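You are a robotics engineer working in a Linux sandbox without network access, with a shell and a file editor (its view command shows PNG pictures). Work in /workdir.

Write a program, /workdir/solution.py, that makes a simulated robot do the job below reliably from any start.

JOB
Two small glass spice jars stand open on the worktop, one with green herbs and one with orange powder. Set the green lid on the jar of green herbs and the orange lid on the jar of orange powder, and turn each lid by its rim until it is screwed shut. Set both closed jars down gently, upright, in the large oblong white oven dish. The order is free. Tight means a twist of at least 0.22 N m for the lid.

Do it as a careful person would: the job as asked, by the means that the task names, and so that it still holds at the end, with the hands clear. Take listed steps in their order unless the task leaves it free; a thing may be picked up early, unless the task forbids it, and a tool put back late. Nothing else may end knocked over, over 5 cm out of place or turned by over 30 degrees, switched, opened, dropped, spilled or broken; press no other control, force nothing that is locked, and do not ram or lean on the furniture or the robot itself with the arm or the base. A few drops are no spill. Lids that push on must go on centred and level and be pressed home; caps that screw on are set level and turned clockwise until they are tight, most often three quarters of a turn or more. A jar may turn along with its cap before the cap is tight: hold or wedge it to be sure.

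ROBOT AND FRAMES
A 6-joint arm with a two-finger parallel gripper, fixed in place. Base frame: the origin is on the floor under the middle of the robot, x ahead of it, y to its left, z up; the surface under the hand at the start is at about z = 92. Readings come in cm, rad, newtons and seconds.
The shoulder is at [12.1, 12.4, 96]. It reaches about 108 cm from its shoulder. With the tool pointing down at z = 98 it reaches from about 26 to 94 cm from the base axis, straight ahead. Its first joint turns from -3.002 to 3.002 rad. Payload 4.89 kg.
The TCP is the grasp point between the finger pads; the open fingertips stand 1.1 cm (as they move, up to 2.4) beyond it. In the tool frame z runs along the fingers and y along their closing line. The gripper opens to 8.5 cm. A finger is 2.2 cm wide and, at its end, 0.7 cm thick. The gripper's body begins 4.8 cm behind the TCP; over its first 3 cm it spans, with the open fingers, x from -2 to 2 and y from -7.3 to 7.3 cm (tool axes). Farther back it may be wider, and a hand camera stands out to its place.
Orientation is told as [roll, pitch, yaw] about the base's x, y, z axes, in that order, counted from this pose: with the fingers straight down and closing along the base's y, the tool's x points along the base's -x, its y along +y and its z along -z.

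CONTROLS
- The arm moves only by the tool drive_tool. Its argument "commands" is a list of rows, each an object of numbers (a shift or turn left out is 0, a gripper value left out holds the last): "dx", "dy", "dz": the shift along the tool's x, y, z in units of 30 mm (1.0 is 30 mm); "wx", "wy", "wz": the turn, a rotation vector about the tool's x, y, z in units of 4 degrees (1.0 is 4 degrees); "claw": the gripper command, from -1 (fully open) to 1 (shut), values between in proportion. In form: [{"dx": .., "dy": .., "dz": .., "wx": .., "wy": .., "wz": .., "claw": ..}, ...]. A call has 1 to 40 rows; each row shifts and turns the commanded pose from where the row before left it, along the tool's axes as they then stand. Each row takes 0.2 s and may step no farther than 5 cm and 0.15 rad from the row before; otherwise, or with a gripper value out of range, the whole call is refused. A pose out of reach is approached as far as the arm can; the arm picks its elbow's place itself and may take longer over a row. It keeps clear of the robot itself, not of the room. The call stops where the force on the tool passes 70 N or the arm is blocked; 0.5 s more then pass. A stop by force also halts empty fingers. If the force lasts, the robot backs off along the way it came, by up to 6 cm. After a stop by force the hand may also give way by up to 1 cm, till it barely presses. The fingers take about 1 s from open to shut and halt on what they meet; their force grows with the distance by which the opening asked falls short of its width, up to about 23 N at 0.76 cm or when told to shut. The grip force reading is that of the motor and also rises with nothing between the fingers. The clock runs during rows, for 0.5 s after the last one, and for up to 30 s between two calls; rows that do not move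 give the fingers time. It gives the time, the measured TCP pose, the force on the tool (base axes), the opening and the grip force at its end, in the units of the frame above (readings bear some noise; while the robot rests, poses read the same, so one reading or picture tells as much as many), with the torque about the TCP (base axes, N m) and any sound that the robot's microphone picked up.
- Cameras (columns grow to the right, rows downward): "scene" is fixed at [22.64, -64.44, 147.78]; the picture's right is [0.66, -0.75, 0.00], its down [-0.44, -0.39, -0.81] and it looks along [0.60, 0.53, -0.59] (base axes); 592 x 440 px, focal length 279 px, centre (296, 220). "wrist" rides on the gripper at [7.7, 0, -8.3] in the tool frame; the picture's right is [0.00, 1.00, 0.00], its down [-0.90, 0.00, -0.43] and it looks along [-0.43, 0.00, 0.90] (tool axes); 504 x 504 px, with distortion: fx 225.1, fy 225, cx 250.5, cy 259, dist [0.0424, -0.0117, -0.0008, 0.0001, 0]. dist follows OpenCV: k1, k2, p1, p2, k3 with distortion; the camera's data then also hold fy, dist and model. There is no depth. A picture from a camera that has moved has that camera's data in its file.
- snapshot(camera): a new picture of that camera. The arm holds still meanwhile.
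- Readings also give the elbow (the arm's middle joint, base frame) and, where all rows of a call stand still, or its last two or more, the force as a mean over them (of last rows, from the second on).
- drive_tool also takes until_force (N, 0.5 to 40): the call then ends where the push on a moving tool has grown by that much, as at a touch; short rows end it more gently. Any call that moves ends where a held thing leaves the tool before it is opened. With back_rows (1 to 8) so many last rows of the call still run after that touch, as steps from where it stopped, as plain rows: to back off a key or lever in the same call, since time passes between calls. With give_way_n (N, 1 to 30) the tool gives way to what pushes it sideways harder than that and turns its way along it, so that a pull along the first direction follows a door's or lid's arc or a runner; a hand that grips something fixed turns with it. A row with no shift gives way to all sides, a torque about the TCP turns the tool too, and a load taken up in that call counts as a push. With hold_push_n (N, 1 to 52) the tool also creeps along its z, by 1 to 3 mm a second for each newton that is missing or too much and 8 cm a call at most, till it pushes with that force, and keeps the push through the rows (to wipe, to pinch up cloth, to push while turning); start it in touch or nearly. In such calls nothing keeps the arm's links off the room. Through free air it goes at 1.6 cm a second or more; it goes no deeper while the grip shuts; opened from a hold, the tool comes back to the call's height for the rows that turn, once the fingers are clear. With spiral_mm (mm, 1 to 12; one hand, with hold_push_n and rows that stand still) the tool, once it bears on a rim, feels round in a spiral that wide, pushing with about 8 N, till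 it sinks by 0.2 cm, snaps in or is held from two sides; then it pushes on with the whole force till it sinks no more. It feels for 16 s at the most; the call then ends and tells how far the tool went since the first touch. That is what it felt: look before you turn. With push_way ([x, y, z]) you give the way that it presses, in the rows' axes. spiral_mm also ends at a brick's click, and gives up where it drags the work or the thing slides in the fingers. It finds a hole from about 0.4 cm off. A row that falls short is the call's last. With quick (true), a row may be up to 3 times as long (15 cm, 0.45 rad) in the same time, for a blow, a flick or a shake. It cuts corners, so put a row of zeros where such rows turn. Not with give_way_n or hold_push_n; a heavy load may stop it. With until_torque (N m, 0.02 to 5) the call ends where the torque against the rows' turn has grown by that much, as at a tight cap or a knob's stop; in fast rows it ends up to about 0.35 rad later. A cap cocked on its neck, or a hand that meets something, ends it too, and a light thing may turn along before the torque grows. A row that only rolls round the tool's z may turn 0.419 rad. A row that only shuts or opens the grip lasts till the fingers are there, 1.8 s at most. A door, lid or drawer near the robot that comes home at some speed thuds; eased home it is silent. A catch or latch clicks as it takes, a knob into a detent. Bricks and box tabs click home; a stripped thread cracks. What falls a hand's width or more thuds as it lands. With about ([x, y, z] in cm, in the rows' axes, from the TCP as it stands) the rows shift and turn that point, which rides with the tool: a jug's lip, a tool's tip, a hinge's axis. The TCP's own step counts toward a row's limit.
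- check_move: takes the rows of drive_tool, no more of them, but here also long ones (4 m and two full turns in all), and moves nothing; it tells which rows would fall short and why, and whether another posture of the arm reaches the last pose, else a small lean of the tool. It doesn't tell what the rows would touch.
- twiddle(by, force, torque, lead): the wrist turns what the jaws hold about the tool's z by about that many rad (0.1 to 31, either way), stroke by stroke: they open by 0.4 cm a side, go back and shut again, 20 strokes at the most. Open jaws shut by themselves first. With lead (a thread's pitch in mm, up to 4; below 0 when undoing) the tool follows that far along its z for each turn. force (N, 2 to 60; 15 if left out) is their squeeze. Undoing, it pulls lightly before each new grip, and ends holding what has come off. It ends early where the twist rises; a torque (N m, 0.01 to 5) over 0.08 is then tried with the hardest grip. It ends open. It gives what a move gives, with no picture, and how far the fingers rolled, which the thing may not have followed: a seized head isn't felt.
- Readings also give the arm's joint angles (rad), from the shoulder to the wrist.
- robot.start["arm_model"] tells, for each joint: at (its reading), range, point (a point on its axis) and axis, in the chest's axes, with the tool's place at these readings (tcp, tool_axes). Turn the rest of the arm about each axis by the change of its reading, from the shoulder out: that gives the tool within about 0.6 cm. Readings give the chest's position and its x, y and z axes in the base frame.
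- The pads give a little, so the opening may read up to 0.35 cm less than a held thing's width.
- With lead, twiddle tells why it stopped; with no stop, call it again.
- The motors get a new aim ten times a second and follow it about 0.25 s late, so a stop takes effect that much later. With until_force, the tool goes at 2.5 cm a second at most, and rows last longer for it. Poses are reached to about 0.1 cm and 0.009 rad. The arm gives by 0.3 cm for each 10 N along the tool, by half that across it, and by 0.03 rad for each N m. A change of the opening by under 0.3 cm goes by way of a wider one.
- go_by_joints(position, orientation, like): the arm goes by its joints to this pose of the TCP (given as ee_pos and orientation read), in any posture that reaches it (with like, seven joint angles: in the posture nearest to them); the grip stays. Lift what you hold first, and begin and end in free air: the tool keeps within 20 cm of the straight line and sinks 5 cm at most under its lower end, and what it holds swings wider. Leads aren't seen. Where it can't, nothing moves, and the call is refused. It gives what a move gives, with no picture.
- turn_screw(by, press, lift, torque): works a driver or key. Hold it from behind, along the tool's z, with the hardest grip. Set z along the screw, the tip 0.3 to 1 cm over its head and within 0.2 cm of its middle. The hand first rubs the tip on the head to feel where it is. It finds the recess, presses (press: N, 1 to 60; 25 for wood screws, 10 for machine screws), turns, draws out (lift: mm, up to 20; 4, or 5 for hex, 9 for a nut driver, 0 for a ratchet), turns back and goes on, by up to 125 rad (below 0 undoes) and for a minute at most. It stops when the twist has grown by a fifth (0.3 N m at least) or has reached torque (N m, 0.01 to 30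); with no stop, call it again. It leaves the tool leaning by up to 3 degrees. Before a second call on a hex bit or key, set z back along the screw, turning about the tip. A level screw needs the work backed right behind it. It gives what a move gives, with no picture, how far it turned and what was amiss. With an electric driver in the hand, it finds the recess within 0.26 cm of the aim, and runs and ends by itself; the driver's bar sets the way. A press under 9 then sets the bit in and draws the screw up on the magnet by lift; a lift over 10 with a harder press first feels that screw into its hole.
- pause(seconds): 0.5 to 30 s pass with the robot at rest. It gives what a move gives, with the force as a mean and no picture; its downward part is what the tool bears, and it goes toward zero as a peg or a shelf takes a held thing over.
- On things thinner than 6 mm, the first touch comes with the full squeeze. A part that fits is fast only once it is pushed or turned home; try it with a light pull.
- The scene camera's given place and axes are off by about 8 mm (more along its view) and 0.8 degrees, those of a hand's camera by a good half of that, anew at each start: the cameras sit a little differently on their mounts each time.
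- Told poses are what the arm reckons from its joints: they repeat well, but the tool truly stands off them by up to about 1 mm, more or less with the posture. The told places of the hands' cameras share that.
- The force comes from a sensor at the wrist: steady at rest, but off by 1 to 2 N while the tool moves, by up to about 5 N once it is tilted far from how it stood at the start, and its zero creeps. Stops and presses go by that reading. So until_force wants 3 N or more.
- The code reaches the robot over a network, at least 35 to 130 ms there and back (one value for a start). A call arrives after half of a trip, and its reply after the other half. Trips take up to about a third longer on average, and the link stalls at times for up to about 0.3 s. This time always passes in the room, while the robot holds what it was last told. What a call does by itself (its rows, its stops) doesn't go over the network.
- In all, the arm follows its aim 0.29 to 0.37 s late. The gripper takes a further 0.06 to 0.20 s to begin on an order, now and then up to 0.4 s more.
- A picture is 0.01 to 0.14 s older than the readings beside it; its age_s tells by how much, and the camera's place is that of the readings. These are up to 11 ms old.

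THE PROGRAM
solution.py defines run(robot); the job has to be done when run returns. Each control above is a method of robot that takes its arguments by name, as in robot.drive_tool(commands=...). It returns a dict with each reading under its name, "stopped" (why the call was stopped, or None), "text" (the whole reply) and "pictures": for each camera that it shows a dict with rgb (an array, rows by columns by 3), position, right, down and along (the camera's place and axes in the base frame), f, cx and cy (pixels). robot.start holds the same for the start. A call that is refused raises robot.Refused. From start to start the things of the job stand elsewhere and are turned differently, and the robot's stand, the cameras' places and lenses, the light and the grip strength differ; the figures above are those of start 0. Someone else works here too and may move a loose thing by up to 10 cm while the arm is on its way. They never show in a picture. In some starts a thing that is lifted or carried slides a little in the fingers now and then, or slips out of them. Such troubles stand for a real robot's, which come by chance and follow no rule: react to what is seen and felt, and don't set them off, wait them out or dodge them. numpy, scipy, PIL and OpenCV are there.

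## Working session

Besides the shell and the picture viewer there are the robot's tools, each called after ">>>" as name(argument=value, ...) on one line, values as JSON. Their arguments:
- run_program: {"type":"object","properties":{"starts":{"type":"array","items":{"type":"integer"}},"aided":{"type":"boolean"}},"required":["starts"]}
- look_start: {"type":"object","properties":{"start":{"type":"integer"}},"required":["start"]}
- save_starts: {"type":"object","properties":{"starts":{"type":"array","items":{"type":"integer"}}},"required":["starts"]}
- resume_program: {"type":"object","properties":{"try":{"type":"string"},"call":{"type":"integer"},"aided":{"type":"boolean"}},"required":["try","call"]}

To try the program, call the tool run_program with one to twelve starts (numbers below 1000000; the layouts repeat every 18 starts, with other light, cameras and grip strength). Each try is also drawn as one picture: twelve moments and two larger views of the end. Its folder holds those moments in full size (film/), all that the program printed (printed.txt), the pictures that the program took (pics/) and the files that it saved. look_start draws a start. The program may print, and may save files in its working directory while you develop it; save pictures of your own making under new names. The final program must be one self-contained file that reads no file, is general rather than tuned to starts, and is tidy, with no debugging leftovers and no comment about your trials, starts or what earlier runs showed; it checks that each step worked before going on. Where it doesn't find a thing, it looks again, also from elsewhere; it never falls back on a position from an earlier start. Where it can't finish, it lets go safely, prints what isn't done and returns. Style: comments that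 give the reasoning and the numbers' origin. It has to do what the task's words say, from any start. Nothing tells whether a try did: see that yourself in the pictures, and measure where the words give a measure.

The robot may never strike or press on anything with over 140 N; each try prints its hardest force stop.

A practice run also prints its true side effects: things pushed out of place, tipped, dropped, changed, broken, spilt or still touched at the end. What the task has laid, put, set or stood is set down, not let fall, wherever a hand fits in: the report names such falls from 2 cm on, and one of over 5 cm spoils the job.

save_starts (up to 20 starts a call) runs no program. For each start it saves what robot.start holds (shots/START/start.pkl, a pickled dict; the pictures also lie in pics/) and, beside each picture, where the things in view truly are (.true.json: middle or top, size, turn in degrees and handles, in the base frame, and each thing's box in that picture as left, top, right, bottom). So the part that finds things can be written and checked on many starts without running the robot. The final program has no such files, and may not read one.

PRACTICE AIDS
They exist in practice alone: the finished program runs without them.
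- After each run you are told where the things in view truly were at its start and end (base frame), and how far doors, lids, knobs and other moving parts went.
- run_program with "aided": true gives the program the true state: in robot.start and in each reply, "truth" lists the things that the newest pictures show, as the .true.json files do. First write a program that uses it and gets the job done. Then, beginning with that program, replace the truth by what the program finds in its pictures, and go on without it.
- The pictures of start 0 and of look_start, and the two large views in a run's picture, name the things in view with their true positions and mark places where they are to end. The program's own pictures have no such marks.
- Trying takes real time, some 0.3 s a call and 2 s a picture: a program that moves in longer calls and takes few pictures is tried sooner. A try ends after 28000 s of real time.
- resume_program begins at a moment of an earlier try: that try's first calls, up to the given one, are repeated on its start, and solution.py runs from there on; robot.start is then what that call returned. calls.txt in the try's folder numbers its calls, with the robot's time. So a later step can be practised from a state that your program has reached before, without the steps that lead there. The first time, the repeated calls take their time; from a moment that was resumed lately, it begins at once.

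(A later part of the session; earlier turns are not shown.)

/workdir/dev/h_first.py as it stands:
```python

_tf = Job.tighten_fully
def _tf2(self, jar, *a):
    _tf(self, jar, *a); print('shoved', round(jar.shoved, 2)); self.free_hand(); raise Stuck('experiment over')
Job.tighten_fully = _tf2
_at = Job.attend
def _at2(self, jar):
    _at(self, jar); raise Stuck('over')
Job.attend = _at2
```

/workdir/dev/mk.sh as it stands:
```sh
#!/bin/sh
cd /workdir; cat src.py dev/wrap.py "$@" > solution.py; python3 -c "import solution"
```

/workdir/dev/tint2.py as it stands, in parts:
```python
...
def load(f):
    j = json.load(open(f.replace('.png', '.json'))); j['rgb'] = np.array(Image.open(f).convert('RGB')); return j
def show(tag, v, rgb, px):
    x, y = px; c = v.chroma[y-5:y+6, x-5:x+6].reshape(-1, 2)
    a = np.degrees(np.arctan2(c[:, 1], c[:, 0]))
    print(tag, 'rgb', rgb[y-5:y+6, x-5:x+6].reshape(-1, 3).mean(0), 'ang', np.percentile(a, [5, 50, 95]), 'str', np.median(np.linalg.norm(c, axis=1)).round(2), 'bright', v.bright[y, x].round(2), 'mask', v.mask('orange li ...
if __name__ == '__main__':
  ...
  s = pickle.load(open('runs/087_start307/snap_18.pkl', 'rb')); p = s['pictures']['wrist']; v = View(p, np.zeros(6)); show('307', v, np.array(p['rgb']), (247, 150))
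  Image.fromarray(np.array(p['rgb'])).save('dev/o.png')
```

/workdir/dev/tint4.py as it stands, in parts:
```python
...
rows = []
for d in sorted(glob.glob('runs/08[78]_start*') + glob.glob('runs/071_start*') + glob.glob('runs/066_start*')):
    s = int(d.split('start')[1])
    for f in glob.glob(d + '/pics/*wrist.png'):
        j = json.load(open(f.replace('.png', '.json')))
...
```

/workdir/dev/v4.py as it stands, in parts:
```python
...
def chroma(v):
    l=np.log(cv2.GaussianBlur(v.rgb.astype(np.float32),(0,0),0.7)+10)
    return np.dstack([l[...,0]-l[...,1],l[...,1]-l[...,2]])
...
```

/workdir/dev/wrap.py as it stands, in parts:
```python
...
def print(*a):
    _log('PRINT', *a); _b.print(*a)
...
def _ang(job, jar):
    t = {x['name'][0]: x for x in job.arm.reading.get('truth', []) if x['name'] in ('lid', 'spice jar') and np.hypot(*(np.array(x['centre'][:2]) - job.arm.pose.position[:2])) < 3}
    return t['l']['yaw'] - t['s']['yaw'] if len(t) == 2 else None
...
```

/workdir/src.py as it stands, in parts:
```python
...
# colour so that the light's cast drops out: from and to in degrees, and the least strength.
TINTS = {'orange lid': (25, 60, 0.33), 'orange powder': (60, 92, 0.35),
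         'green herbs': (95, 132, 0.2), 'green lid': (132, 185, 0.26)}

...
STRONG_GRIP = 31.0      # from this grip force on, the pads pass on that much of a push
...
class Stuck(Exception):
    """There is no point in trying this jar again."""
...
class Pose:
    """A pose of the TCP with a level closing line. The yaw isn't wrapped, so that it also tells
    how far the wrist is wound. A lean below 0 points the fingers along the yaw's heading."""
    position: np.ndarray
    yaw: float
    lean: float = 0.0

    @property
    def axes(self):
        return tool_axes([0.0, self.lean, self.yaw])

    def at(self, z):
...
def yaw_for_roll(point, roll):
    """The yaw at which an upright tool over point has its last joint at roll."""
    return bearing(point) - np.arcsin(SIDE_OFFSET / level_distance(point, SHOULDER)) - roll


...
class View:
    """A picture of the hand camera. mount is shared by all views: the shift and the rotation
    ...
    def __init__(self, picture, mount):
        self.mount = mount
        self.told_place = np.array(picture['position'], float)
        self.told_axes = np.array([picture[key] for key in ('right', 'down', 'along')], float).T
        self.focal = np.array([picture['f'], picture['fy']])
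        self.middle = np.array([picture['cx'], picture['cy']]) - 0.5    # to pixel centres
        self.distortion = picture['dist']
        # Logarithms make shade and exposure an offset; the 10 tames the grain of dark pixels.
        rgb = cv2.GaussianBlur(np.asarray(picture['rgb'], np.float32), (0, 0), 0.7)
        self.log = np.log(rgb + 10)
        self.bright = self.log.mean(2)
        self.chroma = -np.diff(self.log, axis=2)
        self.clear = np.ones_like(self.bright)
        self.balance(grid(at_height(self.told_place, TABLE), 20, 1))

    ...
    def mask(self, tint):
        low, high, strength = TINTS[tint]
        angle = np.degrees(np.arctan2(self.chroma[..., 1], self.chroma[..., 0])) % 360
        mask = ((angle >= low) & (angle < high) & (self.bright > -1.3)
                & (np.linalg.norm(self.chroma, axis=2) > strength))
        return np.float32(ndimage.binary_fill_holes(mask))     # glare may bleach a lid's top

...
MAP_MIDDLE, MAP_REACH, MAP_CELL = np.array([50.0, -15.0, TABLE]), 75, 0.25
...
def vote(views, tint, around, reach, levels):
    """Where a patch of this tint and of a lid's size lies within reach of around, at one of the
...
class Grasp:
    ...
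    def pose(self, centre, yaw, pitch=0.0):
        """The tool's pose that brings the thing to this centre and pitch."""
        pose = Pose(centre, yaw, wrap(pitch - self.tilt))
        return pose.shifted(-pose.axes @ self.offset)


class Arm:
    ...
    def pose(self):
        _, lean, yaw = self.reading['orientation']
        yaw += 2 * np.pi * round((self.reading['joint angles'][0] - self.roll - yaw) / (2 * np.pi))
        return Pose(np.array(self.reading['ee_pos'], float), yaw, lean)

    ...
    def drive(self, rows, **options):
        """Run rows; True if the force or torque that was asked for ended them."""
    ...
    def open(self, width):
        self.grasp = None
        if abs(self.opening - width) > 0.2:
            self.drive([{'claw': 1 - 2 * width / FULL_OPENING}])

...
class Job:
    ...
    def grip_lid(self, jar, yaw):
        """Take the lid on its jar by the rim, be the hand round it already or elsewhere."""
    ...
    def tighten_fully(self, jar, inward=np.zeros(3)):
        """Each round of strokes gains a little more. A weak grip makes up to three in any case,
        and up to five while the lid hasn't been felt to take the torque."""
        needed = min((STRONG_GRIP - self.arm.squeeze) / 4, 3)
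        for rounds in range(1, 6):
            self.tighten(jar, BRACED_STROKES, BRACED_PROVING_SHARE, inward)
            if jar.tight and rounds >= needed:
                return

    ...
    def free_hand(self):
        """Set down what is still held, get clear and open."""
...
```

```bash
cd /workdir && python3 - <<'EOF'
s = open('src.py').read()
s = s.replace("""        self.log = np.log(rgb + 10)
        self.bright = self.log.mean(2)
        self.chroma = -np.diff(self.log, axis=2)
""", """        log = np.log(rgb + 10)
        self.red, self.bright, self.chroma = rgb[..., 0], log.mean(2), -np.diff(log, axis=2)
""")
s = s.replace("""        angle = np.degrees(np.arctan2(self.chroma[..., 1], self.chroma[..., 0])) % 360
""", """        angle = np.degrees(np.arctan2(self.chroma[..., 1], self.chroma[..., 0])) % 360
        # Orange looks yellower in bright light, by 10 degrees and more where its red is clipped.
        angle -= (angle < 90) * np.interp(self.red, (200, 250, 254), (0, 4, 14))
""")
open('src.py', 'w').write(s)
EOF
grep -n "\.log\b" src.py; cat > dev/tint5.py <<'EOF'
from tint2 import *
import glob, src_v8 as old
bad = 0
for d in sorted(glob.glob('runs/08[78]_start*') + glob.glob('runs/071_start*') + glob.glob('runs/066_start*')):
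    s = int(d.split('start')[1])
    fs = sorted(glob.glob(d + '/pics/*wrist.png'), key=lambda f: int(f.split('/')[-1].split('_')[0]))
    P = [load(f) for f in fs[1:8]]; line = f'{s}'
    N = [View(p, np.zeros(6)) for p in P]; O = [old.View(p, np.zeros(6)) for p in P]
    for tint, z in (('orange lid', 92.9), ('orange powder', 98.5)):
        a, b = vote(N, tint, MAP_MIDDLE, MAP_REACH, [z]), old.vote(O, tint, MAP_MIDDLE, MAP_REACH, [z])
        line += f" {tint[7:]} {'None' if a is None else 'oldNone' if b is None else np.linalg.norm(a - b).round(2)}"
    w = {'new': [], 'old': []}
    for f in fs:
        j = json.load(open(f.replace('.png', '.json')))
        if abs(j['position'][2] - 115.45) > 0.3: continue
        p = load(f); c = p['rgb'][140:157, 240:256].reshape(-1, 3).mean(0)
        if not (c[0] > 1.2 * c[1] and c[1] > 1.5 * c[2]): continue
        for k, v in (('new', View(p, np.zeros(6))), ('old', old.View(p, np.zeros(6)))):
            powder = v.chroma[140:157, 240:256, 1].mean() > 0.95
            t = ('orange lid', 'orange powder')
            w[k].append((v.mask(t[powder])[140:157, 240:256].mean(), v.mask(t[1 - powder])[120:177, 220:276].mean()))
    print(line, *(f"{k} own>={np.min(np.array(x)[:, 0]):.2f} other<={np.max(np.array(x)[:, 1]):.2f}" for k, x in w.items() if x))
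EOF
time python3 dev/tint5.py
```

```text
294:        log = np.log(rgb + 10)
Traceback (most recent call last):
  File "/workdir/dev/tint5.py", line 21, in <module>
    w[k].append((v.mask(t[powder])[140:157, 240:256].mean(), v.mask(t[1 - powder])[120:177, 220:276].mean()))
                        ~^^^^^^^^
TypeError: tuple indices must be integers or slices, not numpy.bool

real	0m1.505s
user	0m1.502s
sys	0m0.236s
```

```bash
cd /workdir && sed -i 's/powder = v.chroma\[140:157, 240:256, 1\].mean() > 0.95/powder = int(v.chroma[140:157, 240:256, 1].mean() > 0.95)/' dev/tint5.py && time python3 dev/tint5.py
```

```text
100 lid 0.0 powder 0.0 new own>=1.00 other<=0.00 old own>=1.00 other<=0.00
101 lid 0.0 powder 0.0 new own>=1.00 other<=0.00 old own>=1.00 other<=0.04
102 lid 0.0 powder 0.0 new own>=1.00 other<=0.01 old own>=1.00 other<=0.01
103 lid 0.0 powder 0.0 new own>=1.00 other<=0.00 old own>=1.00 other<=0.03
104 lid 0.0 powder 0.0 new own>=1.00 other<=0.00 old own>=1.00 other<=0.00
105 lid 0.0 powder 0.0 new own>=1.00 other<=0.01 old own>=1.00 other<=0.01
106 lid 0.0 powder 0.05 new own>=1.00 other<=0.00 old own>=1.00 other<=0.00
107 lid 0.0 powder 0.05 new own>=1.00 other<=0.00 old own>=1.00 other<=0.00
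108 lid 0.0 powder 0.0 new own>=1.00 other<=0.00 old own>=1.00 other<=0.00
109 lid 0.0 powder 0.0 new own>=1.00 other<=0.01 old own>=1.00 other<=0.01
200 lid 0.0 powder 0.0 new own>=1.00 other<=0.01 old own>=1.00 other<=0.02
201 lid 0.0 powder 0.0 new own>=1.00 other<=0.00 old own>=1.00 other<=0.00
202 lid 0.05 powder 0.0 new own>=1.00 other<=0.00 old own>=1.00 other<=0.00
203 lid 0.0 powder 0.0 new own>=1.00 other<=0.01 old own>=1.00 other<=0.01
204 lid 0.0 powder 0.0 new own>=1.00 other<=0.00 old own>=1.00 other<=0.15
205 lid 0.0 powder 0.0 new own>=1.00 other<=0.00 old own>=1.00 other<=0.00
206 lid 0.0 powder 0.0 new own>=1.00 other<=0.00 old own>=1.00 other<=0.02
207 lid 0.0 powder 0.0 new own>=1.00 other<=0.00 old own>=1.00 other<=0.00
208 lid 0.0 powder 0.0 new own>=1.00 other<=0.01 old own>=1.00 other<=0.06
209 lid 0.0 powder 0.0 new own>=1.00 other<=0.01 old own>=1.00 other<=0.01
210 lid 0.0 powder 0.0 new own>=0.62 other<=0.06 old own>=0.32 other<=0.31
211 lid 0.0 powder 0.0 new own>=1.00 other<=0.00 old own>=1.00 other<=0.02
300 lid 0.0 powder 0.0
301 lid 0.0 powder 0.0 new own>=1.00 other<=0.13 old own>=1.00 other<=0.13
302 lid 0.0 powder 0.0 new own>=1.00 other<=0.00 old own>=1.00 other<=0.00
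303 lid 0.0 powder 0.0 new own>=1.00 other<=0.00 old own>=1.00 other<=0.02
304 lid 0.0 powder 0.0 new own>=1.00 other<=0.00 old own>=1.00 other<=0.00
305 lid 0.0 powder 0.0 new own>=1.00 other<=0.00 old own>=1.00 other<=0.02
306 lid 0.0 powder 0.0 new own>=1.00 other<=0.01 old own>=1.00 other<=0.01
307 lid 0.0 powder 0.05 new own>=1.00 other<=0.00 old own>=0.00 other<=0.93
308 lid 0.0 powder 0.0 new own>=1.00 other<=0.00 old own>=1.00 other<=0.01
309 lid 0.0 powder 0.0 new own>=1.00 other<=0.00 old own>=1.00 other<=0.03
310 lid 0.0 powder 0.0
311 lid 0.0 powder 0.0 new own>=1.00 other<=0.00 old own>=1.00 other<=0.00
408 lid 0.0 powder 0.0 new own>=1.00 other<=0.00 old own>=1.00 other<=0.00
409 lid 0.0 powder 0.0 new own>=1.00 other<=0.01 old own>=1.00 other<=0.02
410 lid 0.0 powder 0.2 new own>=0.47 other<=0.00 old own>=0.00 other<=0.74
411 lid 0.0 powder 0.0 new own>=1.00 other<=0.00 old own>=1.00 other<=0.00
412 lid 0.0 powder 0.06 new own>=1.00 other<=0.00 old own>=1.00 other<=0.13
413 lid 0.0 powder 0.0 new own>=1.00 other<=0.00 old own>=1.00 other<=0.10
414 lid 0.0 powder 0.0 new own>=1.00 other<=0.00 old own>=1.00 other<=0.00
415 lid 0.0 powder 0.0 new own>=1.00 other<=0.02 old own>=1.00 other<=0.15
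416 lid 0.0 powder 0.0 new own>=1.00 other<=0.00 old own>=1.00 other<=0.04
417 lid 0.0 powder 0.0 new own>=1.00 other<=0.00 old own>=1.00 other<=0.00
418 lid 0.0 powder 0.0 new own>=1.00 other<=0.01 old own>=1.00 other<=0.01
419 lid 0.0 powder 0.0 new own>=1.00 other<=0.02 old own>=1.00 other<=0.02
real	1m8.801s
user	1m9.502s
sys	0m1.181s
```

```bash
cd /workdir && cat > dev/tint6.py <<'EOF'
from tint2 import *
import glob
ims = []; G = []
for d in sorted(glob.glob('runs/08[78]_start*') + glob.glob('runs/071_start*') + glob.glob('runs/066_start*')):
    s = int(d.split('start')[1])
    for f in glob.glob(d + '/pics/*wrist.png'):
        j = json.load(open(f.replace('.png', '.json')))
        if abs(j['position'][2] - 115.45) > 0.8: continue
        p = load(f); c = p['rgb'][140:157, 240:256].reshape(-1, 3).mean(0)
        if c[1] > 1.4 * c[2] and c[1] > 0.95 * c[0]:
            v = View(p, np.zeros(6)); ch = v.chroma[140:157, 240:256].reshape(-1, 2).mean(0)
            G.append((np.degrees(np.arctan2(ch[1], ch[0])), np.linalg.norm(ch), v.bright[140:157, 240:256].mean(), max(v.mask(t)[140:157, 240:256].mean() for t in ('green lid', 'green herbs')), s))
        if s not in (210, 410, 300, 310) or not (c[0] > 1.2 * c[1] and c[1] > 1.3 * c[2]): continue
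        v = View(p, np.zeros(6)); a, b = v.mask('orange lid'), v.mask('orange powder')
        if max(a[140:157, 240:256].mean(), b[140:157, 240:256].mean()) < 0.99:
            print(f); o = p['rgb'][90:210, 190:310]; m = np.uint8(np.dstack([a, b, 0 * a])[90:210, 190:310] * 255); ims.append(np.vstack([o, m]))
Image.fromarray(np.hstack(ims)).resize((len(ims) * 240, 480)).save('dev/o.png')
G = np.array(G)
for B in (G[G[:, 0] < 132], G[G[:, 0] >= 132]): print(len(B), np.percentile(B[:, :4], [0, 3, 50, 97, 100], axis=0).T)
EOF
python3 dev/tint6.py; sh dev/mk.sh dev/h_first.py
```

```text
runs/071_start210/pics/610_wrist.png
runs/071_start210/pics/620_wrist.png
runs/088_start410/pics/085_wrist.png
runs/088_start410/pics/308_wrist.png
65 [[111.42 112.11 113.1  113.91 114.09]
 [  0.54   0.55   0.57   0.58   0.59]
 [ -0.63  -0.6   -0.5   -0.43  -0.4 ]
 [  0.97   1.     1.     1.     1.  ]]
152 [[143.61 144.43 147.75 149.22 151.35]
 [  0.63   0.69   0.82   0.86   0.89]
 [ -0.77  -0.73  -0.55  -0.38  -0.31]
 [  0.95   1.     1.     1.     1.  ]]
```

View /workdir/dev/o.png

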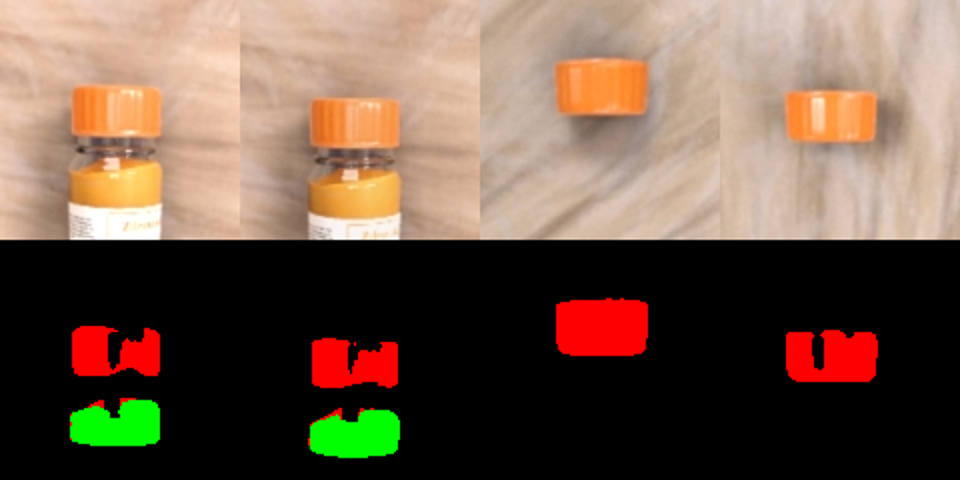

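>>> run_program(starts=[410,306,207,200], aided=true)

```text
start 410: the program ran to its end; ended at 396 s after 232 calls; force stops 0; side effects: none; picture: runs/090_start410/film.png
truly, at the start (base frame, cm): spice jar middle [85.0, -22.3, 97.0], turned -150.0 degrees; spice jar middle [72.1, -8.5, 97.0], turned 64.0 degrees; oven dish middle [64.2, -43.8, 95.0], turned -80.0 degrees
truly, at the end (base frame, cm): spice jar middle [85.0, -22.3, 97.0], turned -150.0 degrees; spice jar middle [75.9, -42.3, 97.0], turned 81.0 degrees; oven dish middle [62.6, -43.7, 95.0], turned -78.0 degrees; lid middle [75.9, -42.3, 101.5], turned -9.0 degrees; sweet pepper tuna can ring pull middle [84.5, -60.3, 100.4], turned to -0.0 degrees (shut 0.0, open 95.0); sweet pepper tuna can lid middle [85.4, -60.6, 100.2], turned -51.0 degrees; ring-pull sweet pepper tuna can middle [85.4, -60.6, 98.4], turned -51.0 degrees; measuring jug middle [98.4, -33.2, 98.3], turned -51.0 degrees; ring-pull hot pepper tuna can middle [85.4, -60.7, 94.1], turned -47.0 degrees; unsalted corn tuna can lid middle [91.8, -64.8, 95.9], turned -49.0 degrees; ring-pull unsalted corn tuna can middle [91.8, -64.8, 94.1], turned -49.0 degrees; grey bowl middle [101.3, -54.6, 94.8], turned -45.0 degrees; lid middle [84.9, -9.9, 92.9], turned -45.0 degrees
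truly, parts that move: sweet pepper tuna can ring pull turns from 0 (shut) to 95 (open) degrees: -0 at the start, -0 to -0 on the way, -0 at the end
[o 252 False G20]
[o 257 True G19]
[o 258 True G19]
[o 258 True G20]
shoved 1.4
Giving up on the jar of orange powder: experiment over.
Stopping: over.
The jar of orange powder is NOT DONE: it does not stand in the dish.
The jar of green herbs is NOT DONE: its lid is not screwed on; its lid was not felt to take 0.22 N m; it does not stand in the dish.

start 306: the program ran to its end; ended at 415 s after 244 calls; force stops 0; side effects: none; picture: runs/090_start306/film.png
truly, at the start (base frame, cm): spice jar middle [81.4, -14.1, 97.0], turned -74.0 degrees; spice jar middle [75.0, -2.4, 97.0], turned -159.0 degrees; oven dish middle [64.3, -43.6, 95.0], turned 147.0 degrees
truly, at the end (base frame, cm): spice jar middle [81.4, -14.1, 97.0], turned -74.0 degrees; spice jar middle [71.6, -34.0, 97.0], turned -118.0 degrees; oven dish middle [63.4, -44.4, 95.0], turned 148.0 degrees; lid middle [71.6, -34.0, 101.5], turned -5.0 degrees; sweet pepper tuna can ring pull middle [91.6, -60.4, 100.4], turned to -0.0 degrees (shut 0.0, open 95.0); sweet pepper tuna can lid middle [92.4, -60.7, 100.2], turned -51.0 degrees; ring-pull sweet pepper tuna can middle [92.4, -60.7, 98.4], turned -51.0 degrees; measuring jug middle [105.5, -33.2, 98.3], turned -51.0 degrees; lid middle [91.9, -9.9, 92.9], turned -45.0 degrees; ring-pull hot pepper tuna can middle [92.4, -60.7, 94.1], turned -47.0 degrees
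truly, parts that move: sweet pepper tuna can ring pull turns from 0 (shut) to 95 (open) degrees: -0 at the start, -0 to -0 on the way, -0 at the end
[o 256 False G20]
[o 258 True G21]
[o 260 True G20]
[o 260 True G21]
shoved 1.41
Giving up on the jar of orange powder: experiment over.
Stopping: over.
The jar of orange powder is NOT DONE: it does not stand in the dish.
The jar of green herbs is NOT DONE: its lid is not screwed on; its lid was not felt to take 0.22 N m; it does not stand in the dish.

start 207: the program ran to its end; ended at 400 s after 231 calls; force stops 0; side effects: none; picture: runs/090_start207/film.png
truly, at the start (base frame, cm): spice jar middle [64.4, -18.4, 97.0], turned 125.0 degrees; spice jar middle [58.8, -6.6, 97.0], turned 175.0 degrees; oven dish middle [41.4, -30.2, 95.0], turned 99.0 degrees; lid middle [65.1, 2.9, 92.9], turned -45.0 degrees; lid middle [81.3, -13.4, 92.9], turned -45.0 degrees
truly, at the end (base frame, cm): spice jar middle [64.4, -18.4, 97.0], turned 125.0 degrees; spice jar middle [53.4, -28.9, 97.0], turned 52.0 degrees; oven dish middle [40.3, -30.0, 95.0], turned 100.0 degrees; lid middle [53.4, -28.9, 101.5], turned -152.0 degrees; lid middle [81.3, -13.4, 92.9], turned -45.0 degrees
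truly, parts that move: sweet pepper tuna can ring pull turns from 0 (shut) to 95 (open) degrees: -0 at the start, -0 to -0 on the way, -0 at the end
[o 257 False G24]
[o 258 True G23]
[o 258 True G22]
shoved 1.15
Giving up on the jar of orange powder: experiment over.
Stopping: over.
The jar of orange powder is NOT DONE: it does not stand in the dish.
The jar of green herbs is NOT DONE: its lid is not screwed on; its lid was not felt to take 0.22 N m; it does not stand in the dish.

start 200: the program ran to its end; ended at 405 s after 242 calls; force stops 0; side effects: none; picture: runs/090_start200/film.png
truly, at the start (base frame, cm): spice jar middle [84.5, -17.0, 97.0], turned 89.0 degrees; spice jar middle [56.4, -5.4, 97.0], turned -127.0 degrees; oven dish middle [52.1, -35.4, 95.0], turned -93.0 degrees; lid middle [65.0, 9.9, 92.9], turned -45.0 degrees
truly, at the end (base frame, cm): spice jar middle [84.5, -17.0, 97.0], turned 89.0 degrees; spice jar middle [63.9, -37.2, 97.0], turned -117.0 degrees; oven dish middle [50.9, -35.0, 95.0], turned -92.0 degrees; lid middle [63.9, -37.2, 101.5], turned -27.0 degrees; sweet pepper tuna can ring pull middle [81.0, -56.8, 100.4], turned to -0.0 degrees (shut 0.0, open 95.0); sweet pepper tuna can lid middle [81.8, -57.1, 100.2], turned -51.0 degrees; ring-pull sweet pepper tuna can middle [81.8, -57.1, 98.4], turned -51.0 degrees; ring-pull hot pepper tuna can middle [81.9, -57.1, 94.1], turned -47.0 degrees; measuring jug middle [94.9, -29.6, 98.3], turned -51.0 degrees; unsalted corn tuna can lid middle [88.2, -61.3, 95.9], turned -49.0 degrees; ring-pull unsalted corn tuna can middle [88.2, -61.3, 94.1], turned -49.0 degrees; lid middle [81.3, -6.3, 92.9], turned -45.0 degrees; grey bowl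 middle [97.8, -51.1, 94.8], turned -45.0 degrees
truly, parts that move: sweet pepper tuna can ring pull turns from 0 (shut) to 95 (open) degrees: -0 at the start, -0 to -0 on the way, -0 at the end; unsalted corn tuna can ring pull turns from 0 (shut) to 95 (open) degrees: -0 at the start, -0 to -0 on the way, -0 at the end; cutlery drawer slides from 0 (shut) to 400 (open) mm: 0 at the start, 0 to 0 on the way, 0 at the end
[o 257 False G22]
[o 257 True G22]
[o 260 True G21]
[o 259 True G22]
shoved 1.42
Giving up on the jar of orange powder: experiment over.
Stopping: over.
The jar of orange powder is NOT DONE: it does not stand in the dish.
The jar of green herbs is NOT DONE: its lid is not screwed on; its lid was not felt to take 0.22 N m; it does not stand in the dish.
```

```bash
cd /workdir && cat > dev/h_curve.py <<'EOF'

def _curve(self, jar, *args):
    a = self.arm
    self.grip_lid(jar, yaw_for_roll(jar.centre, -1.8))
    a.drive([{}] * 4, hold_push_n=42); z = []
    for k in range(4): a.drive([{}] * 2, hold_push_n=42); z.append(a.reading['moment'][2])
    out = []
    for k in range(22):
        a.drive([{'wz': 0.125}] * 2, hold_push_n=42)
        t = [x for x in a.reading['truth'] if x['name'] == 'spice jar' and np.hypot(*(np.array(x['centre'][:2]) - a.pose.position[:2])) < 3][0]
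        out.append(f"{(jar._ref - _ang(self, jar)) % 360:.0f}:{a.reading['moment'][2] - np.mean(z):.2f}(j{t['yaw']:.0f})")
    print('G', a.squeeze, 'zero', np.round(z, 2), ' '.join(out)); self.free_hand(); raise Stuck('experiment over')
Job.tighten = _curve
_at = Job.attend
def _at2(self, jar):
    _at(self, jar); raise Stuck('over')
Job.attend = _at2
Job.report = lambda self: None
EOF
sh dev/mk.sh dev/h_curve.py
```

```text
(no output)
```

>>> run_program(starts=[309,308,303], aided=true)

```text
start 309: the program ran to its end; ended at 167 s after 106 calls; force stops 0; side effects: none; picture: runs/091_start309/film.png
truly, at the start (base frame, cm): spice jar middle [91.6, -24.2, 97.0], turned -151.0 degrees; spice jar middle [73.1, -18.5, 97.0], turned -172.0 degrees; oven dish middle [52.2, -51.0, 95.0], turned -1.0 degrees
truly, at the end (base frame, cm): spice jar middle [91.6, -24.2, 97.0], turned -151.0 degrees; spice jar middle [73.3, -18.6, 97.0], turned 170.0 degrees; oven dish middle [52.2, -51.0, 95.0], turned -1.0 degrees; lid middle [73.3, -18.6, 101.5], turned -49.0 degrees; lid middle [88.4, -13.4, 92.9], turned -45.0 degrees; measuring jug middle [102.0, -36.7, 98.3], turned -51.0 degrees; cutlery drawer middle [78.1, -20.9, 76.6], slid to 0.0 (shut 0.0, open 40.0)
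truly, parts that move: sweet pepper tuna can ring pull turns from 0 (shut) to 95 (open) degrees: -0 at the start, -0 to -0 on the way, -0 at the end; cutlery drawer slides from 0 (shut) to 400 (open) mm: 0 at the start, 0 to 0 on the way, 0 at the end
G 44.1 zero [0.01 0.03 0.01 0.02] 249:0.13(j-175) 250:0.10(j-175) 250:0.11(j-176) 250:0.12(j-177) 251:0.11(j-177) 251:0.10(j-178) 252:0.12(j-178) 252:0.12(j-179) 252:0.12(j-180) 253:0.13(j180) 253:0.13(j179) 253:0.17(j178) 254:0.19(j178) 254:0.15(j177) 254:0.15(j176) 254:0.16(j175) 255:0.18(j175) 255:0.13(j174) 255:0.17(j173) 255:0.13(j172) 256:0.13(j172) 256:0.13(j171)
Giving up on the jar of orange powder: experiment over.
Stopping: over.

start 308: the program ran to its end; ended at 164 s after 104 calls; force stops 0; side effects: none; picture: runs/091_start308/film.png
truly, at the start (base frame, cm): spice jar middle [84.5, -17.0, 97.0], turned 89.0 degrees; spice jar middle [56.4, -5.4, 97.0], turned -127.0 degrees; oven dish middle [52.1, -35.4, 95.0], turned -93.0 degrees
truly, at the end (base frame, cm): spice jar middle [84.5, -17.0, 97.0], turned 89.0 degrees; spice jar middle [56.5, -5.3, 97.0], turned -161.0 degrees; oven dish middle [52.1, -35.4, 95.0], turned -93.0 degrees; lid middle [56.5, -5.3, 101.5], turned -66.0 degrees; lid middle [81.3, -6.4, 92.9], turned -45.0 degrees; cutlery drawer middle [71.0, -13.9, 76.6], slid to 0.0 (shut 0.0, open 40.0)
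truly, parts that move: sweet pepper tuna can ring pull turns from 0 (shut) to 95 (open) degrees: -0 at the start, -0 to -0 on the way, -0 at the end; unsalted corn tuna can ring pull turns from 0 (shut) to 95 (open) degrees: -0 at the start, -0 to -0 on the way, -0 at the end; cutlery drawer slides from 0 (shut) to 400 (open) mm: 0 at the start, 0 to 0 on the way, 0 at the end
G 39.5 zero [-0.01  0.    0.01 -0.01] 251:0.13(j-143) 251:0.10(j-144) 251:0.09(j-145) 252:0.11(j-145) 252:0.11(j-146) 252:0.16(j-147) 252:0.12(j-148) 253:0.11(j-148) 253:0.08(j-149) 253:0.12(j-150) 253:0.13(j-151) 253:0.13(j-152) 253:0.13(j-153) 254:0.15(j-153) 254:0.12(j-154) 254:0.13(j-155) 254:0.13(j-156) 254:0.13(j-157) 254:0.17(j-158) 254:0.11(j-159) 254:0.16(j-160) 254:0.15(j-161)
Giving up on the jar of orange powder: experiment over.
Stopping: over.

start 303: the program ran to its end; ended at 254 s after 168 calls; force stops 0; side effects: none; picture: runs/091_start303/film.png
truly, at the start (base frame, cm): spice jar middle [84.8, -26.2, 97.0], turned 125.0 degrees; spice jar middle [74.1, -22.6, 97.0], turned 90.0 degrees; oven dish middle [57.5, -47.0, 95.0], turned 5.0 degrees; lid middle [68.6, -0.7, 92.9], turned -45.0 degrees; lid middle [84.9, -16.9, 92.9], turned -45.0 degrees
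truly, at the end (base frame, cm): spice jar middle [84.8, -26.2, 97.0], turned 125.0 degrees; spice jar middle [74.1, -22.3, 97.0], turned 55.0 degrees; oven dish middle [57.5, -47.0, 95.0], turned 5.0 degrees; lid middle [74.1, -22.3, 101.5], turned -63.0 degrees; lid middle [84.9, -16.9, 92.9], turned -45.0 degrees; measuring jug middle [98.4, -40.2, 98.3], turned -51.0 degrees
truly, parts that move: sweet pepper tuna can ring pull turns from 0 (shut) to 95 (open) degrees: -0 at the start, -0 to -0 on the way, -0 at the end
G 41.8 zero [0. 0. 0. 0.] 248:0.07(j71) 249:0.09(j71) 249:0.06(j70) 249:0.09(j69) 250:0.10(j69) 250:0.12(j68) 250:0.10(j67) 251:0.11(j67) 251:0.10(j66) 251:0.14(j65) 251:0.11(j64) 252:0.11(j64) 252:0.09(j63) 252:0.15(j62) 252:0.11(j61) 252:0.11(j60) 253:0.12(j60) 253:0.14(j59) 253:0.13(j58) 253:0.14(j57) 253:0.12(j56) 252:0.11(j55)
Giving up on the jar of orange powder: experiment over.
Stopping: over.
```

```bash
cd /workdir && python3 - <<'EOF'
s = open('src.py').read()
s = s.replace("A weak grip makes up to three in any case,", "A weak grip makes up to four in any case,")
s = s.replace("needed = min((STRONG_GRIP - self.arm.squeeze) / 4, 3)", "needed = min((STRONG_GRIP - self.arm.squeeze) / 3, 4)")
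open('src.py', 'w').write(s)
EOF
cp src.py dev/src_v9.py; cp src.py solution.py; python3 -c "import solution"; awk 'length>100' solution.py | wc -l; diff dev/src_v8.py solution.py
```

```text
0
294,296c294,295
<         self.log = np.log(rgb + 10)
<         self.bright = self.log.mean(2)
<         self.chroma = -np.diff(self.log, axis=2)
---
>         log = np.log(rgb + 10)
>         self.red, self.bright, self.chroma = rgb[..., 0], log.mean(2), -np.diff(log, axis=2)
339a339,340
>         # Orange looks yellower in bright light, by 10 degrees and more where its red is clipped.
>         angle -= (angle < 90) * np.interp(self.red, (200, 250, 254), (0, 4, 14))
750c751
< PROVING_STROKE, BRACED_PROVING_STROKE = (1.35, 6, 10), (1.15, 6, 10)
---
> PROVING_SHARE, BRACED_PROVING_SHARE = 1.35, 1.15
1326,1327c1327,1330
<     def tighten(self, jar, strokes, proving, inward=np.zeros(3)):
<         """Work the gripped lid with these strokes, and try the proving one if need be."""
---
>     def tighten(self, jar, strokes, share, inward=np.zeros(3)):
>         """Work the gripped lid with these strokes. If need be, slow turns then try the torque,
>         under a push of this share of the grip force. Pads that slide pass on a fifth less than
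>         pads that hold, so the push is eased whenever they have slid."""
1330c1333,1336
<         jar.tight = jar.tight or any(self.stroke(jar, inward, *proving, PROOF) for _ in range(2))
---
>         for _ in range(3):
>             if not jar.tight:
>                 jar.tight = self.stroke(jar, inward, share, 6, 10, PROOF)
>                 share -= 0.08 * (self.sunk(jar) > 0.7)
1333c1339
<         """Each round of strokes gains a little more. A weak grip makes up to three in any case,
---
>         """Each round of strokes gains a little more. A weak grip makes up to four in any case,
1335c1341
<         needed = min((STRONG_GRIP - self.arm.squeeze) / 4, 3)
---
>         needed = min((STRONG_GRIP - self.arm.squeeze) / 3, 4)
1337c1343
<             self.tighten(jar, BRACED_STROKES, BRACED_PROVING_STROKE, inward)
---
>             self.tighten(jar, BRACED_STROKES, BRACED_PROVING_SHARE, inward)
1462c1468
<             self.tighten(jar, BRISK_STROKES, PROVING_STROKE)
---
>             self.tighten(jar, BRISK_STROKES, PROVING_SHARE)
```

>>> run_program(starts=[420,421,422,423,424,425,426,427,428,429,430,431])

```text
start 420: the program ran to its end; ended at 780 s after 449 calls; force stops 0; side effects: none; picture: runs/092_start420/film.png
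truly, at the start (base frame, cm): spice jar middle [82.6, -22.7, 97.0], turned -158.0 degrees; spice jar middle [80.5, -6.8, 97.0], turned 136.0 degrees; oven dish middle [43.0, -38.6, 95.0], turned -59.0 degrees; lid middle [72.1, 9.9, 92.9], turned -45.0 degrees
truly, at the end (base frame, cm): spice jar middle [42.6, -43.9, 97.6], turned -7.0 degrees; spice jar middle [37.0, -35.3, 97.6], turned -123.0 degrees; oven dish middle [39.8, -39.5, 95.0], turned -56.0 degrees; lid middle [37.0, -35.3, 102.1], turned 72.0 degrees; lid middle [42.6, -43.9, 102.1], turned 119.0 degrees
truly, parts that move: sweet pepper tuna can ring pull turns from 0 (shut) to 95 (open) degrees: -0 at the start, -0 to -0 on the way, -0 at the end; cutlery drawer slides from 0 (shut) to 400 (open) mm: 0 at the start, 0 to 0 on the way, 0 at the end; unsalted corn tuna can ring pull turns from 0 (shut) to 95 (open) degrees: -0 at the start, -0 to -0 on the way, -0 at the end
The jar of orange powder is done.
The jar of green herbs is done.

start 421: the program ran to its end; ended at 1033 s after 600 calls; force stops 0; side effects: none; picture: runs/092_start421/film.png
truly, at the start (base frame, cm): spice jar middle [86.8, -22.1, 97.0], turned 44.0 degrees; spice jar middle [77.6, -4.9, 97.0], turned 47.0 degrees; oven dish middle [55.9, -43.1, 95.0], turned -160.0 degrees
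truly, at the end (base frame, cm): spice jar middle [60.8, -45.0, 97.6], turned -62.0 degrees; spice jar middle [51.8, -48.9, 97.6], turned -41.0 degrees; oven dish middle [56.3, -46.9, 95.0], turned -157.0 degrees; lid middle [51.8, -48.9, 102.1], turned -112.0 degrees; lid middle [60.8, -45.0, 102.1], turned 147.0 degrees; sweet pepper tuna can ring pull middle [84.5, -60.4, 100.4], turned to -0.0 degrees (shut 0.0, open 95.0); sweet pepper tuna can lid middle [85.3, -60.7, 100.2], turned -51.0 degrees; ring-pull sweet pepper tuna can middle [85.3, -60.7, 98.4], turned -51.0 degrees; ring-pull hot pepper tuna can middle [85.4, -60.7, 94.1], turned -47.0 degrees
truly, parts that move: sweet pepper tuna can ring pull turns from 0 (shut) to 95 (open) degrees: -0 at the start, -0 to -0 on the way, -0 at the end; cutlery drawer slides from 0 (shut) to 400 (open) mm: 0 at the start, 0 to 0 on the way, 0 at the end
The jar of orange powder is done.
The jar of green herbs is done.

start 422: the program ran to its end; ended at 750 s after 424 calls; force stops 0; side effects: none; picture: runs/092_start422/film.png
truly, at the start (base frame, cm): spice jar middle [70.4, -32.2, 97.0], turned 159.0 degrees; spice jar middle [73.5, -17.7, 97.0], turned -117.0 degrees; oven dish middle [38.3, -35.5, 95.0], turned 125.0 degrees; lid middle [68.6, -0.7, 92.9], turned -45.0 degrees; lid middle [84.9, -16.9, 92.9], turned -45.0 degrees
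truly, at the end (base frame, cm): spice jar middle [38.2, -40.9, 97.6], turned -7.0 degrees; spice jar middle [32.2, -32.9, 97.6], turned -1.0 degrees; oven dish middle [35.3, -36.6, 95.0], turned 128.0 degrees; lid middle [32.2, -32.9, 102.1], turned 109.0 degrees; lid middle [38.2, -40.9, 102.1], turned 147.0 degrees
truly, parts that move: sweet pepper tuna can ring pull turns from 0 (shut) to 95 (open) degrees: -0 at the start, -0 to -0 on the way, -0 at the end; cutlery drawer slides from 0 (shut) to 400 (open) mm: 0 at the start, 0 to 0 on the way, 0 at the end; towel drawer slides from 0 (shut) to 400 (open) mm: 0 at the start, 0 to 0 on the way, 0 at the end
The jar of orange powder is done.
The jar of green herbs is done.

start 423: the program ran to its end; ended at 356 s after 219 calls; force stops 0; side effects: none; picture: runs/092_start423/film.png
truly, at the start (base frame, cm): spice jar middle [64.4, -18.4, 97.0], turned 125.0 degrees; spice jar middle [58.8, -6.6, 97.0], turned 175.0 degrees; oven dish middle [41.4, -30.2, 95.0], turned 99.0 degrees; lid middle [65.1, 2.9, 92.9], turned -45.0 degrees
truly, at the end (base frame, cm): spice jar middle [40.6, -25.3, 97.6], turned -99.0 degrees; spice jar middle [42.1, -35.2, 97.6], turned -41.0 degrees; oven dish middle [41.4, -30.2, 95.0], turned 99.0 degrees; lid middle [40.6, -25.3, 102.1], turned 46.0 degrees; lid middle [42.1, -35.2, 102.1], turned 108.0 degrees
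truly, parts that move: sweet pepper tuna can ring pull turns from 0 (shut) to 95 (open) degrees: -0 at the start, -0 to -0 on the way, -0 at the end
The jar of orange powder is done.
The jar of green herbs is done.

start 424: the program ran to its end; ended at 833 s after 486 calls; force stops 0; side effects: none; picture: runs/092_start424/film.png
truly, at the start (base frame, cm): spice jar middle [74.5, -21.9, 97.0], turned 89.0 degrees; spice jar middle [69.2, -16.2, 97.0], turned 75.0 degrees; oven dish middle [40.2, -41.3, 95.0], turned -152.0 degrees
truly, at the end (base frame, cm): spice jar middle [45.3, -42.4, 97.6], turned 100.0 degrees; spice jar middle [37.0, -47.7, 97.6], turned -129.0 degrees; oven dish middle [41.1, -45.0, 95.0], turned -148.0 degrees; lid middle [45.3, -42.4, 102.1], turned -63.0 degrees; lid middle [37.0, -47.7, 102.1], turned 122.0 degrees
truly, parts that move: sweet pepper tuna can ring pull turns from 0 (shut) to 95 (open) degrees: -0 at the start, -0 to -0 on the way, -0 at the end
The jar of orange powder is done.
The jar of green herbs is done.

start 425: the program ran to its end; ended at 377 s after 229 calls; force stops 0; side effects: none; picture: runs/092_start425/film.png
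truly, at the start (base frame, cm): spice jar middle [84.4, -18.1, 97.0], turned -26.0 degrees; spice jar middle [59.4, -9.6, 97.0], turned 29.0 degrees; oven dish middle [67.2, -44.4, 95.0], turned -167.0 degrees
truly, at the end (base frame, cm): spice jar middle [71.9, -43.2, 97.6], turned 121.0 degrees; spice jar middle [62.2, -45.3, 97.6], turned 169.0 degrees; oven dish middle [67.2, -44.4, 95.0], turned -167.0 degrees; lid middle [62.2, -45.3, 102.1], turned 100.0 degrees; lid middle [71.9, -43.2, 102.1], turned 97.0 degrees; sweet pepper tuna can ring pull middle [84.5, -60.3, 100.4], turned to -0.0 degrees (shut 0.0, open 95.0); sweet pepper tuna can lid middle [85.4, -60.6, 100.2], turned -51.0 degrees; ring-pull sweet pepper tuna can middle [85.4, -60.6, 98.4], turned -51.0 degrees; ring-pull hot pepper tuna can middle [85.4, -60.7, 94.1], turned -47.0 degrees; unsalted corn tuna can lid middle [91.8, -64.8, 95.9], turned -49.0 degrees; measuring jug middle [98.4, -33.2, 98.3], turned -51.0 degrees; ring-pull unsalted corn tuna can middle [91.8, -64.8, 94.1], turned -49.0 degrees; grey bowl middle [101.3, -54.6, 94.8], turned -45.0 degrees
truly, parts that move: sweet pepper tuna can ring pull turns from 0 (shut) to 95 (open) degrees: -0 at the start, -0 to -0 on the way, -0 at the end
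The jar of orange powder is done.
The jar of green herbs is done.

start 426: the program ran to its end; ended at 442 s after 279 calls; force stops 0; side effects: none; picture: runs/092_start426/film.png
truly, at the start (base frame, cm): spice jar middle [79.6, -16.7, 97.0], turned -41.0 degrees; spice jar middle [65.3, -9.9, 97.0], turned 177.0 degrees; oven dish middle [63.9, -49.1, 95.0], turned 109.0 degrees; lid middle [75.7, 6.4, 92.9], turned -45.0 degrees
truly, at the end (base frame, cm): spice jar middle [62.2, -44.6, 97.6], turned 85.0 degrees; spice jar middle [65.6, -53.8, 97.6], turned -37.0 degrees; oven dish middle [63.9, -49.1, 95.0], turned 109.0 degrees; lid middle [62.2, -44.6, 102.1], turned -167.0 degrees; lid middle [65.6, -53.8, 102.1], turned 113.0 degrees; sweet pepper tuna can ring pull middle [91.6, -60.3, 100.4], turned to -0.0 degrees (shut 0.0, open 95.0); sweet pepper tuna can lid middle [92.4, -60.6, 100.2], turned -51.0 degrees; ring-pull sweet pepper tuna can middle [92.4, -60.6, 98.4], turned -51.0 degrees; ring-pull hot pepper tuna can middle [92.5, -60.7, 94.1], turned -47.0 degrees
truly, parts that move: sweet pepper tuna can ring pull turns from 0 (shut) to 95 (open) degrees: -0 at the start, -0 to -0 on the way, -0 at the end; unsalted corn tuna can ring pull turns from 0 (shut) to 95 (open) degrees: -0 at the start, -0 to -0 on the way, -0 at the end
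Trying again: the jar of orange powder has slid in the fingers.
The jar of orange powder is done.
The jar of green herbs is done.

start 427: the program ran to its end; ended at 1015 s after 643 calls; force stops 0; side effects: none; picture: runs/092_start427/film.png
truly, at the start (base frame, cm): spice jar middle [84.6, -34.0, 97.0], turned 24.0 degrees; spice jar middle [76.6, -16.3, 97.0], turned 33.0 degrees; oven dish middle [53.2, -54.7, 95.0], turned -95.0 degrees; lid middle [68.6, -0.7, 92.9], turned -45.0 degrees
truly, at the end (base frame, cm): spice jar middle [53.0, -49.7, 97.6], turned 143.0 degrees; spice jar middle [52.2, -59.8, 97.6], turned 176.0 degrees; oven dish middle [52.8, -54.6, 95.0], turned -94.0 degrees; lid middle [53.0, -49.7, 102.1], turned 85.0 degrees; lid middle [52.2, -59.8, 102.1], turned -72.0 degrees; sweet pepper tuna can ring pull middle [84.5, -67.4, 100.4], turned to -0.0 degrees (shut 0.0, open 95.0); sweet pepper tuna can lid middle [85.3, -67.8, 100.2], turned -51.0 degrees; ring-pull sweet pepper tuna can middle [85.3, -67.8, 98.4], turned -51.0 degrees; ring-pull hot pepper tuna can middle [85.4, -67.8, 94.1], turned -47.0 degrees
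truly, parts that move: sweet pepper tuna can ring pull turns from 0 (shut) to 95 (open) degrees: -0 at the start, -0 to -0 on the way, -0 at the end; unsalted corn tuna can ring pull turns from 0 (shut) to 95 (open) degrees: -0 at the start, -0 to -0 on the way, -0 at the end
Trying again: the jar of orange powder slipped out of the fingers.
Trying again: the jar of green herbs slipped out of the fingers.
Trying again: the jar of green herbs has slid in the fingers.
Trying again: the jar of green herbs slipped out of the fingers.
Trying again: the jar of orange powder has slid in the fingers.
The jar of orange powder is NOT DONE: it does not stand in the dish.
The jar of green herbs is done.

start 428: the program ran to its end; ended at 400 s after 248 calls; force stops 0; side effects: none; picture: runs/092_start428/film.png
truly, at the start (base frame, cm): spice jar middle [85.0, -22.3, 97.0], turned -150.0 degrees; spice jar middle [72.1, -8.5, 97.0], turned 64.0 degrees; oven dish middle [64.2, -43.8, 95.0], turned -80.0 degrees
truly, at the end (base frame, cm): spice jar middle [63.2, -38.8, 97.6], turned -15.0 degrees; spice jar middle [64.9, -48.7, 97.6], turned -157.0 degrees; oven dish middle [64.2, -43.8, 95.0], turned -80.0 degrees; lid middle [64.9, -48.7, 102.1], turned 108.0 degrees; lid middle [63.2, -38.8, 102.1], turned -88.0 degrees; sweet pepper tuna can ring pull middle [84.5, -60.4, 100.4], turned to -0.0 degrees (shut 0.0, open 95.0); sweet pepper tuna can lid middle [85.3, -60.7, 100.2], turned -51.0 degrees; ring-pull sweet pepper tuna can middle [85.3, -60.7, 98.4], turned -51.0 degrees; ring-pull hot pepper tuna can middle [85.4, -60.7, 94.1], turned -47.0 degrees; unsalted corn tuna can lid middle [91.7, -64.9, 95.9], turned -49.0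 degrees; measuring jug middle [98.4, -33.2, 98.3], turned -51.0 degrees; ring-pull unsalted corn tuna can middle [91.7, -64.9, 94.1], turned -49.0 degrees
truly, parts that move: sweet pepper tuna can ring pull turns from 0 (shut) to 95 (open) degrees: -0 at the start, -0 to -0 on the way, -0 at the end; cutlery drawer slides from 0 (shut) to 400 (open) mm: 0 at the start, 0 to 0 on the way, 0 at the end; towel drawer slides from 0 (shut) to 400 (open) mm: 0 at the start, 0 to 0 on the way, 0 at the end
The jar of orange powder is done.
The jar of green herbs is done.

start 429: the program ran to its end; ended at 612 s after 374 calls; force stops 0; side effects: none; picture: runs/092_start429/film.png
truly, at the start (base frame, cm): spice jar middle [84.8, -26.2, 97.0], turned 125.0 degrees; spice jar middle [74.1, -22.6, 97.0], turned 90.0 degrees; oven dish middle [57.5, -47.0, 95.0], turned 5.0 degrees
truly, at the end (base frame, cm): spice jar middle [62.3, -46.5, 97.6], turned -140.0 degrees; spice jar middle [52.4, -47.4, 97.6], turned -164.0 degrees; oven dish middle [57.5, -47.0, 95.0], turned 5.0 degrees; lid middle [52.4, -47.4, 102.1], turned -110.0 degrees; lid middle [62.3, -46.5, 102.1], turned 55.0 degrees; sweet pepper tuna can ring pull middle [84.5, -67.4, 100.4], turned to -0.0 degrees (shut 0.0, open 95.0); sweet pepper tuna can lid middle [85.4, -67.7, 100.2], turned -51.0 degrees; ring-pull sweet pepper tuna can middle [85.4, -67.7, 98.4], turned -51.0 degrees
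truly, parts that move: sweet pepper tuna can ring pull turns from 0 (shut) to 95 (open) degrees: -0 at the start, -0 to -0 on the way, -0 at the end
Trying again: the orange lid has slid in the fingers.
Trying again: the orange lid slipped out of the fingers.
Trying again: the jar of green herbs slipped out of the fingers.
The jar of orange powder is done.
The jar of green herbs is done.

start 430: the program ran to its end; ended at 427 s after 266 calls; force stops 0; side effects: none; picture: runs/092_start430/film.png
truly, at the start (base frame, cm): spice jar middle [91.5, -21.6, 97.0], turned 110.0 degrees; spice jar middle [75.2, -17.3, 97.0], turned -129.0 degrees; oven dish middle [54.4, -38.4, 95.0], turned -54.0 degrees
truly, at the end (base frame, cm): spice jar middle [57.4, -42.7, 97.6], turned -122.0 degrees; spice jar middle [51.5, -34.7, 97.6], turned -7.0 degrees; oven dish middle [54.4, -38.4, 95.0], turned -54.0 degrees; lid middle [57.4, -42.7, 102.1], turned -160.0 degrees; lid middle [51.5, -34.7, 102.1], turned 86.0 degrees
truly, parts that move: cutlery drawer slides from 0 (shut) to 400 (open) mm: 0 at the start, 0 to 0 on the way, 0 at the end; towel drawer slides from 0 (shut) to 400 (open) mm: 0 at the start, 0 to 0 on the way, 0 at the end; sweet pepper tuna can ring pull turns from 0 (shut) to 95 (open) degrees: -0 at the start, -0 to -0 on the way, -0 at the end
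The jar of orange powder is done.
The jar of green herbs is done.

start 431: the program ran to its end; ended at 627 s after 361 calls; force stops 0; side effects: none; picture: runs/092_start431/film.png
truly, at the start (base frame, cm): spice jar middle [82.0, -20.0, 97.0], turned -179.0 degrees; spice jar middle [77.6, -11.6, 97.0], turned 99.0 degrees; oven dish middle [54.2, -44.8, 95.0], turned -88.0 degrees; lid middle [72.1, 9.9, 92.9], turned -45.0 degrees
truly, at the end (base frame, cm): spice jar middle [52.5, -39.7, 97.6], turned 59.0 degrees; spice jar middle [53.2, -49.5, 97.6], turned -43.0 degrees; oven dish middle [52.9, -44.5, 95.0], turned -86.0 degrees; lid middle [52.5, -39.7, 102.1], turned -132.0 degrees; lid middle [53.2, -49.5, 102.1], turned 180.0 degrees
truly, parts that move: sweet pepper tuna can ring pull turns from 0 (shut) to 95 (open) degrees: -0 at the start, -0 to -0 on the way, -0 at the end; cutlery drawer slides from 0 (shut) to 400 (open) mm: 0 at the start, 0 to 0 on the way, 0 at the end
The jar of orange powder is done.
The jar of green herbs is done.
```

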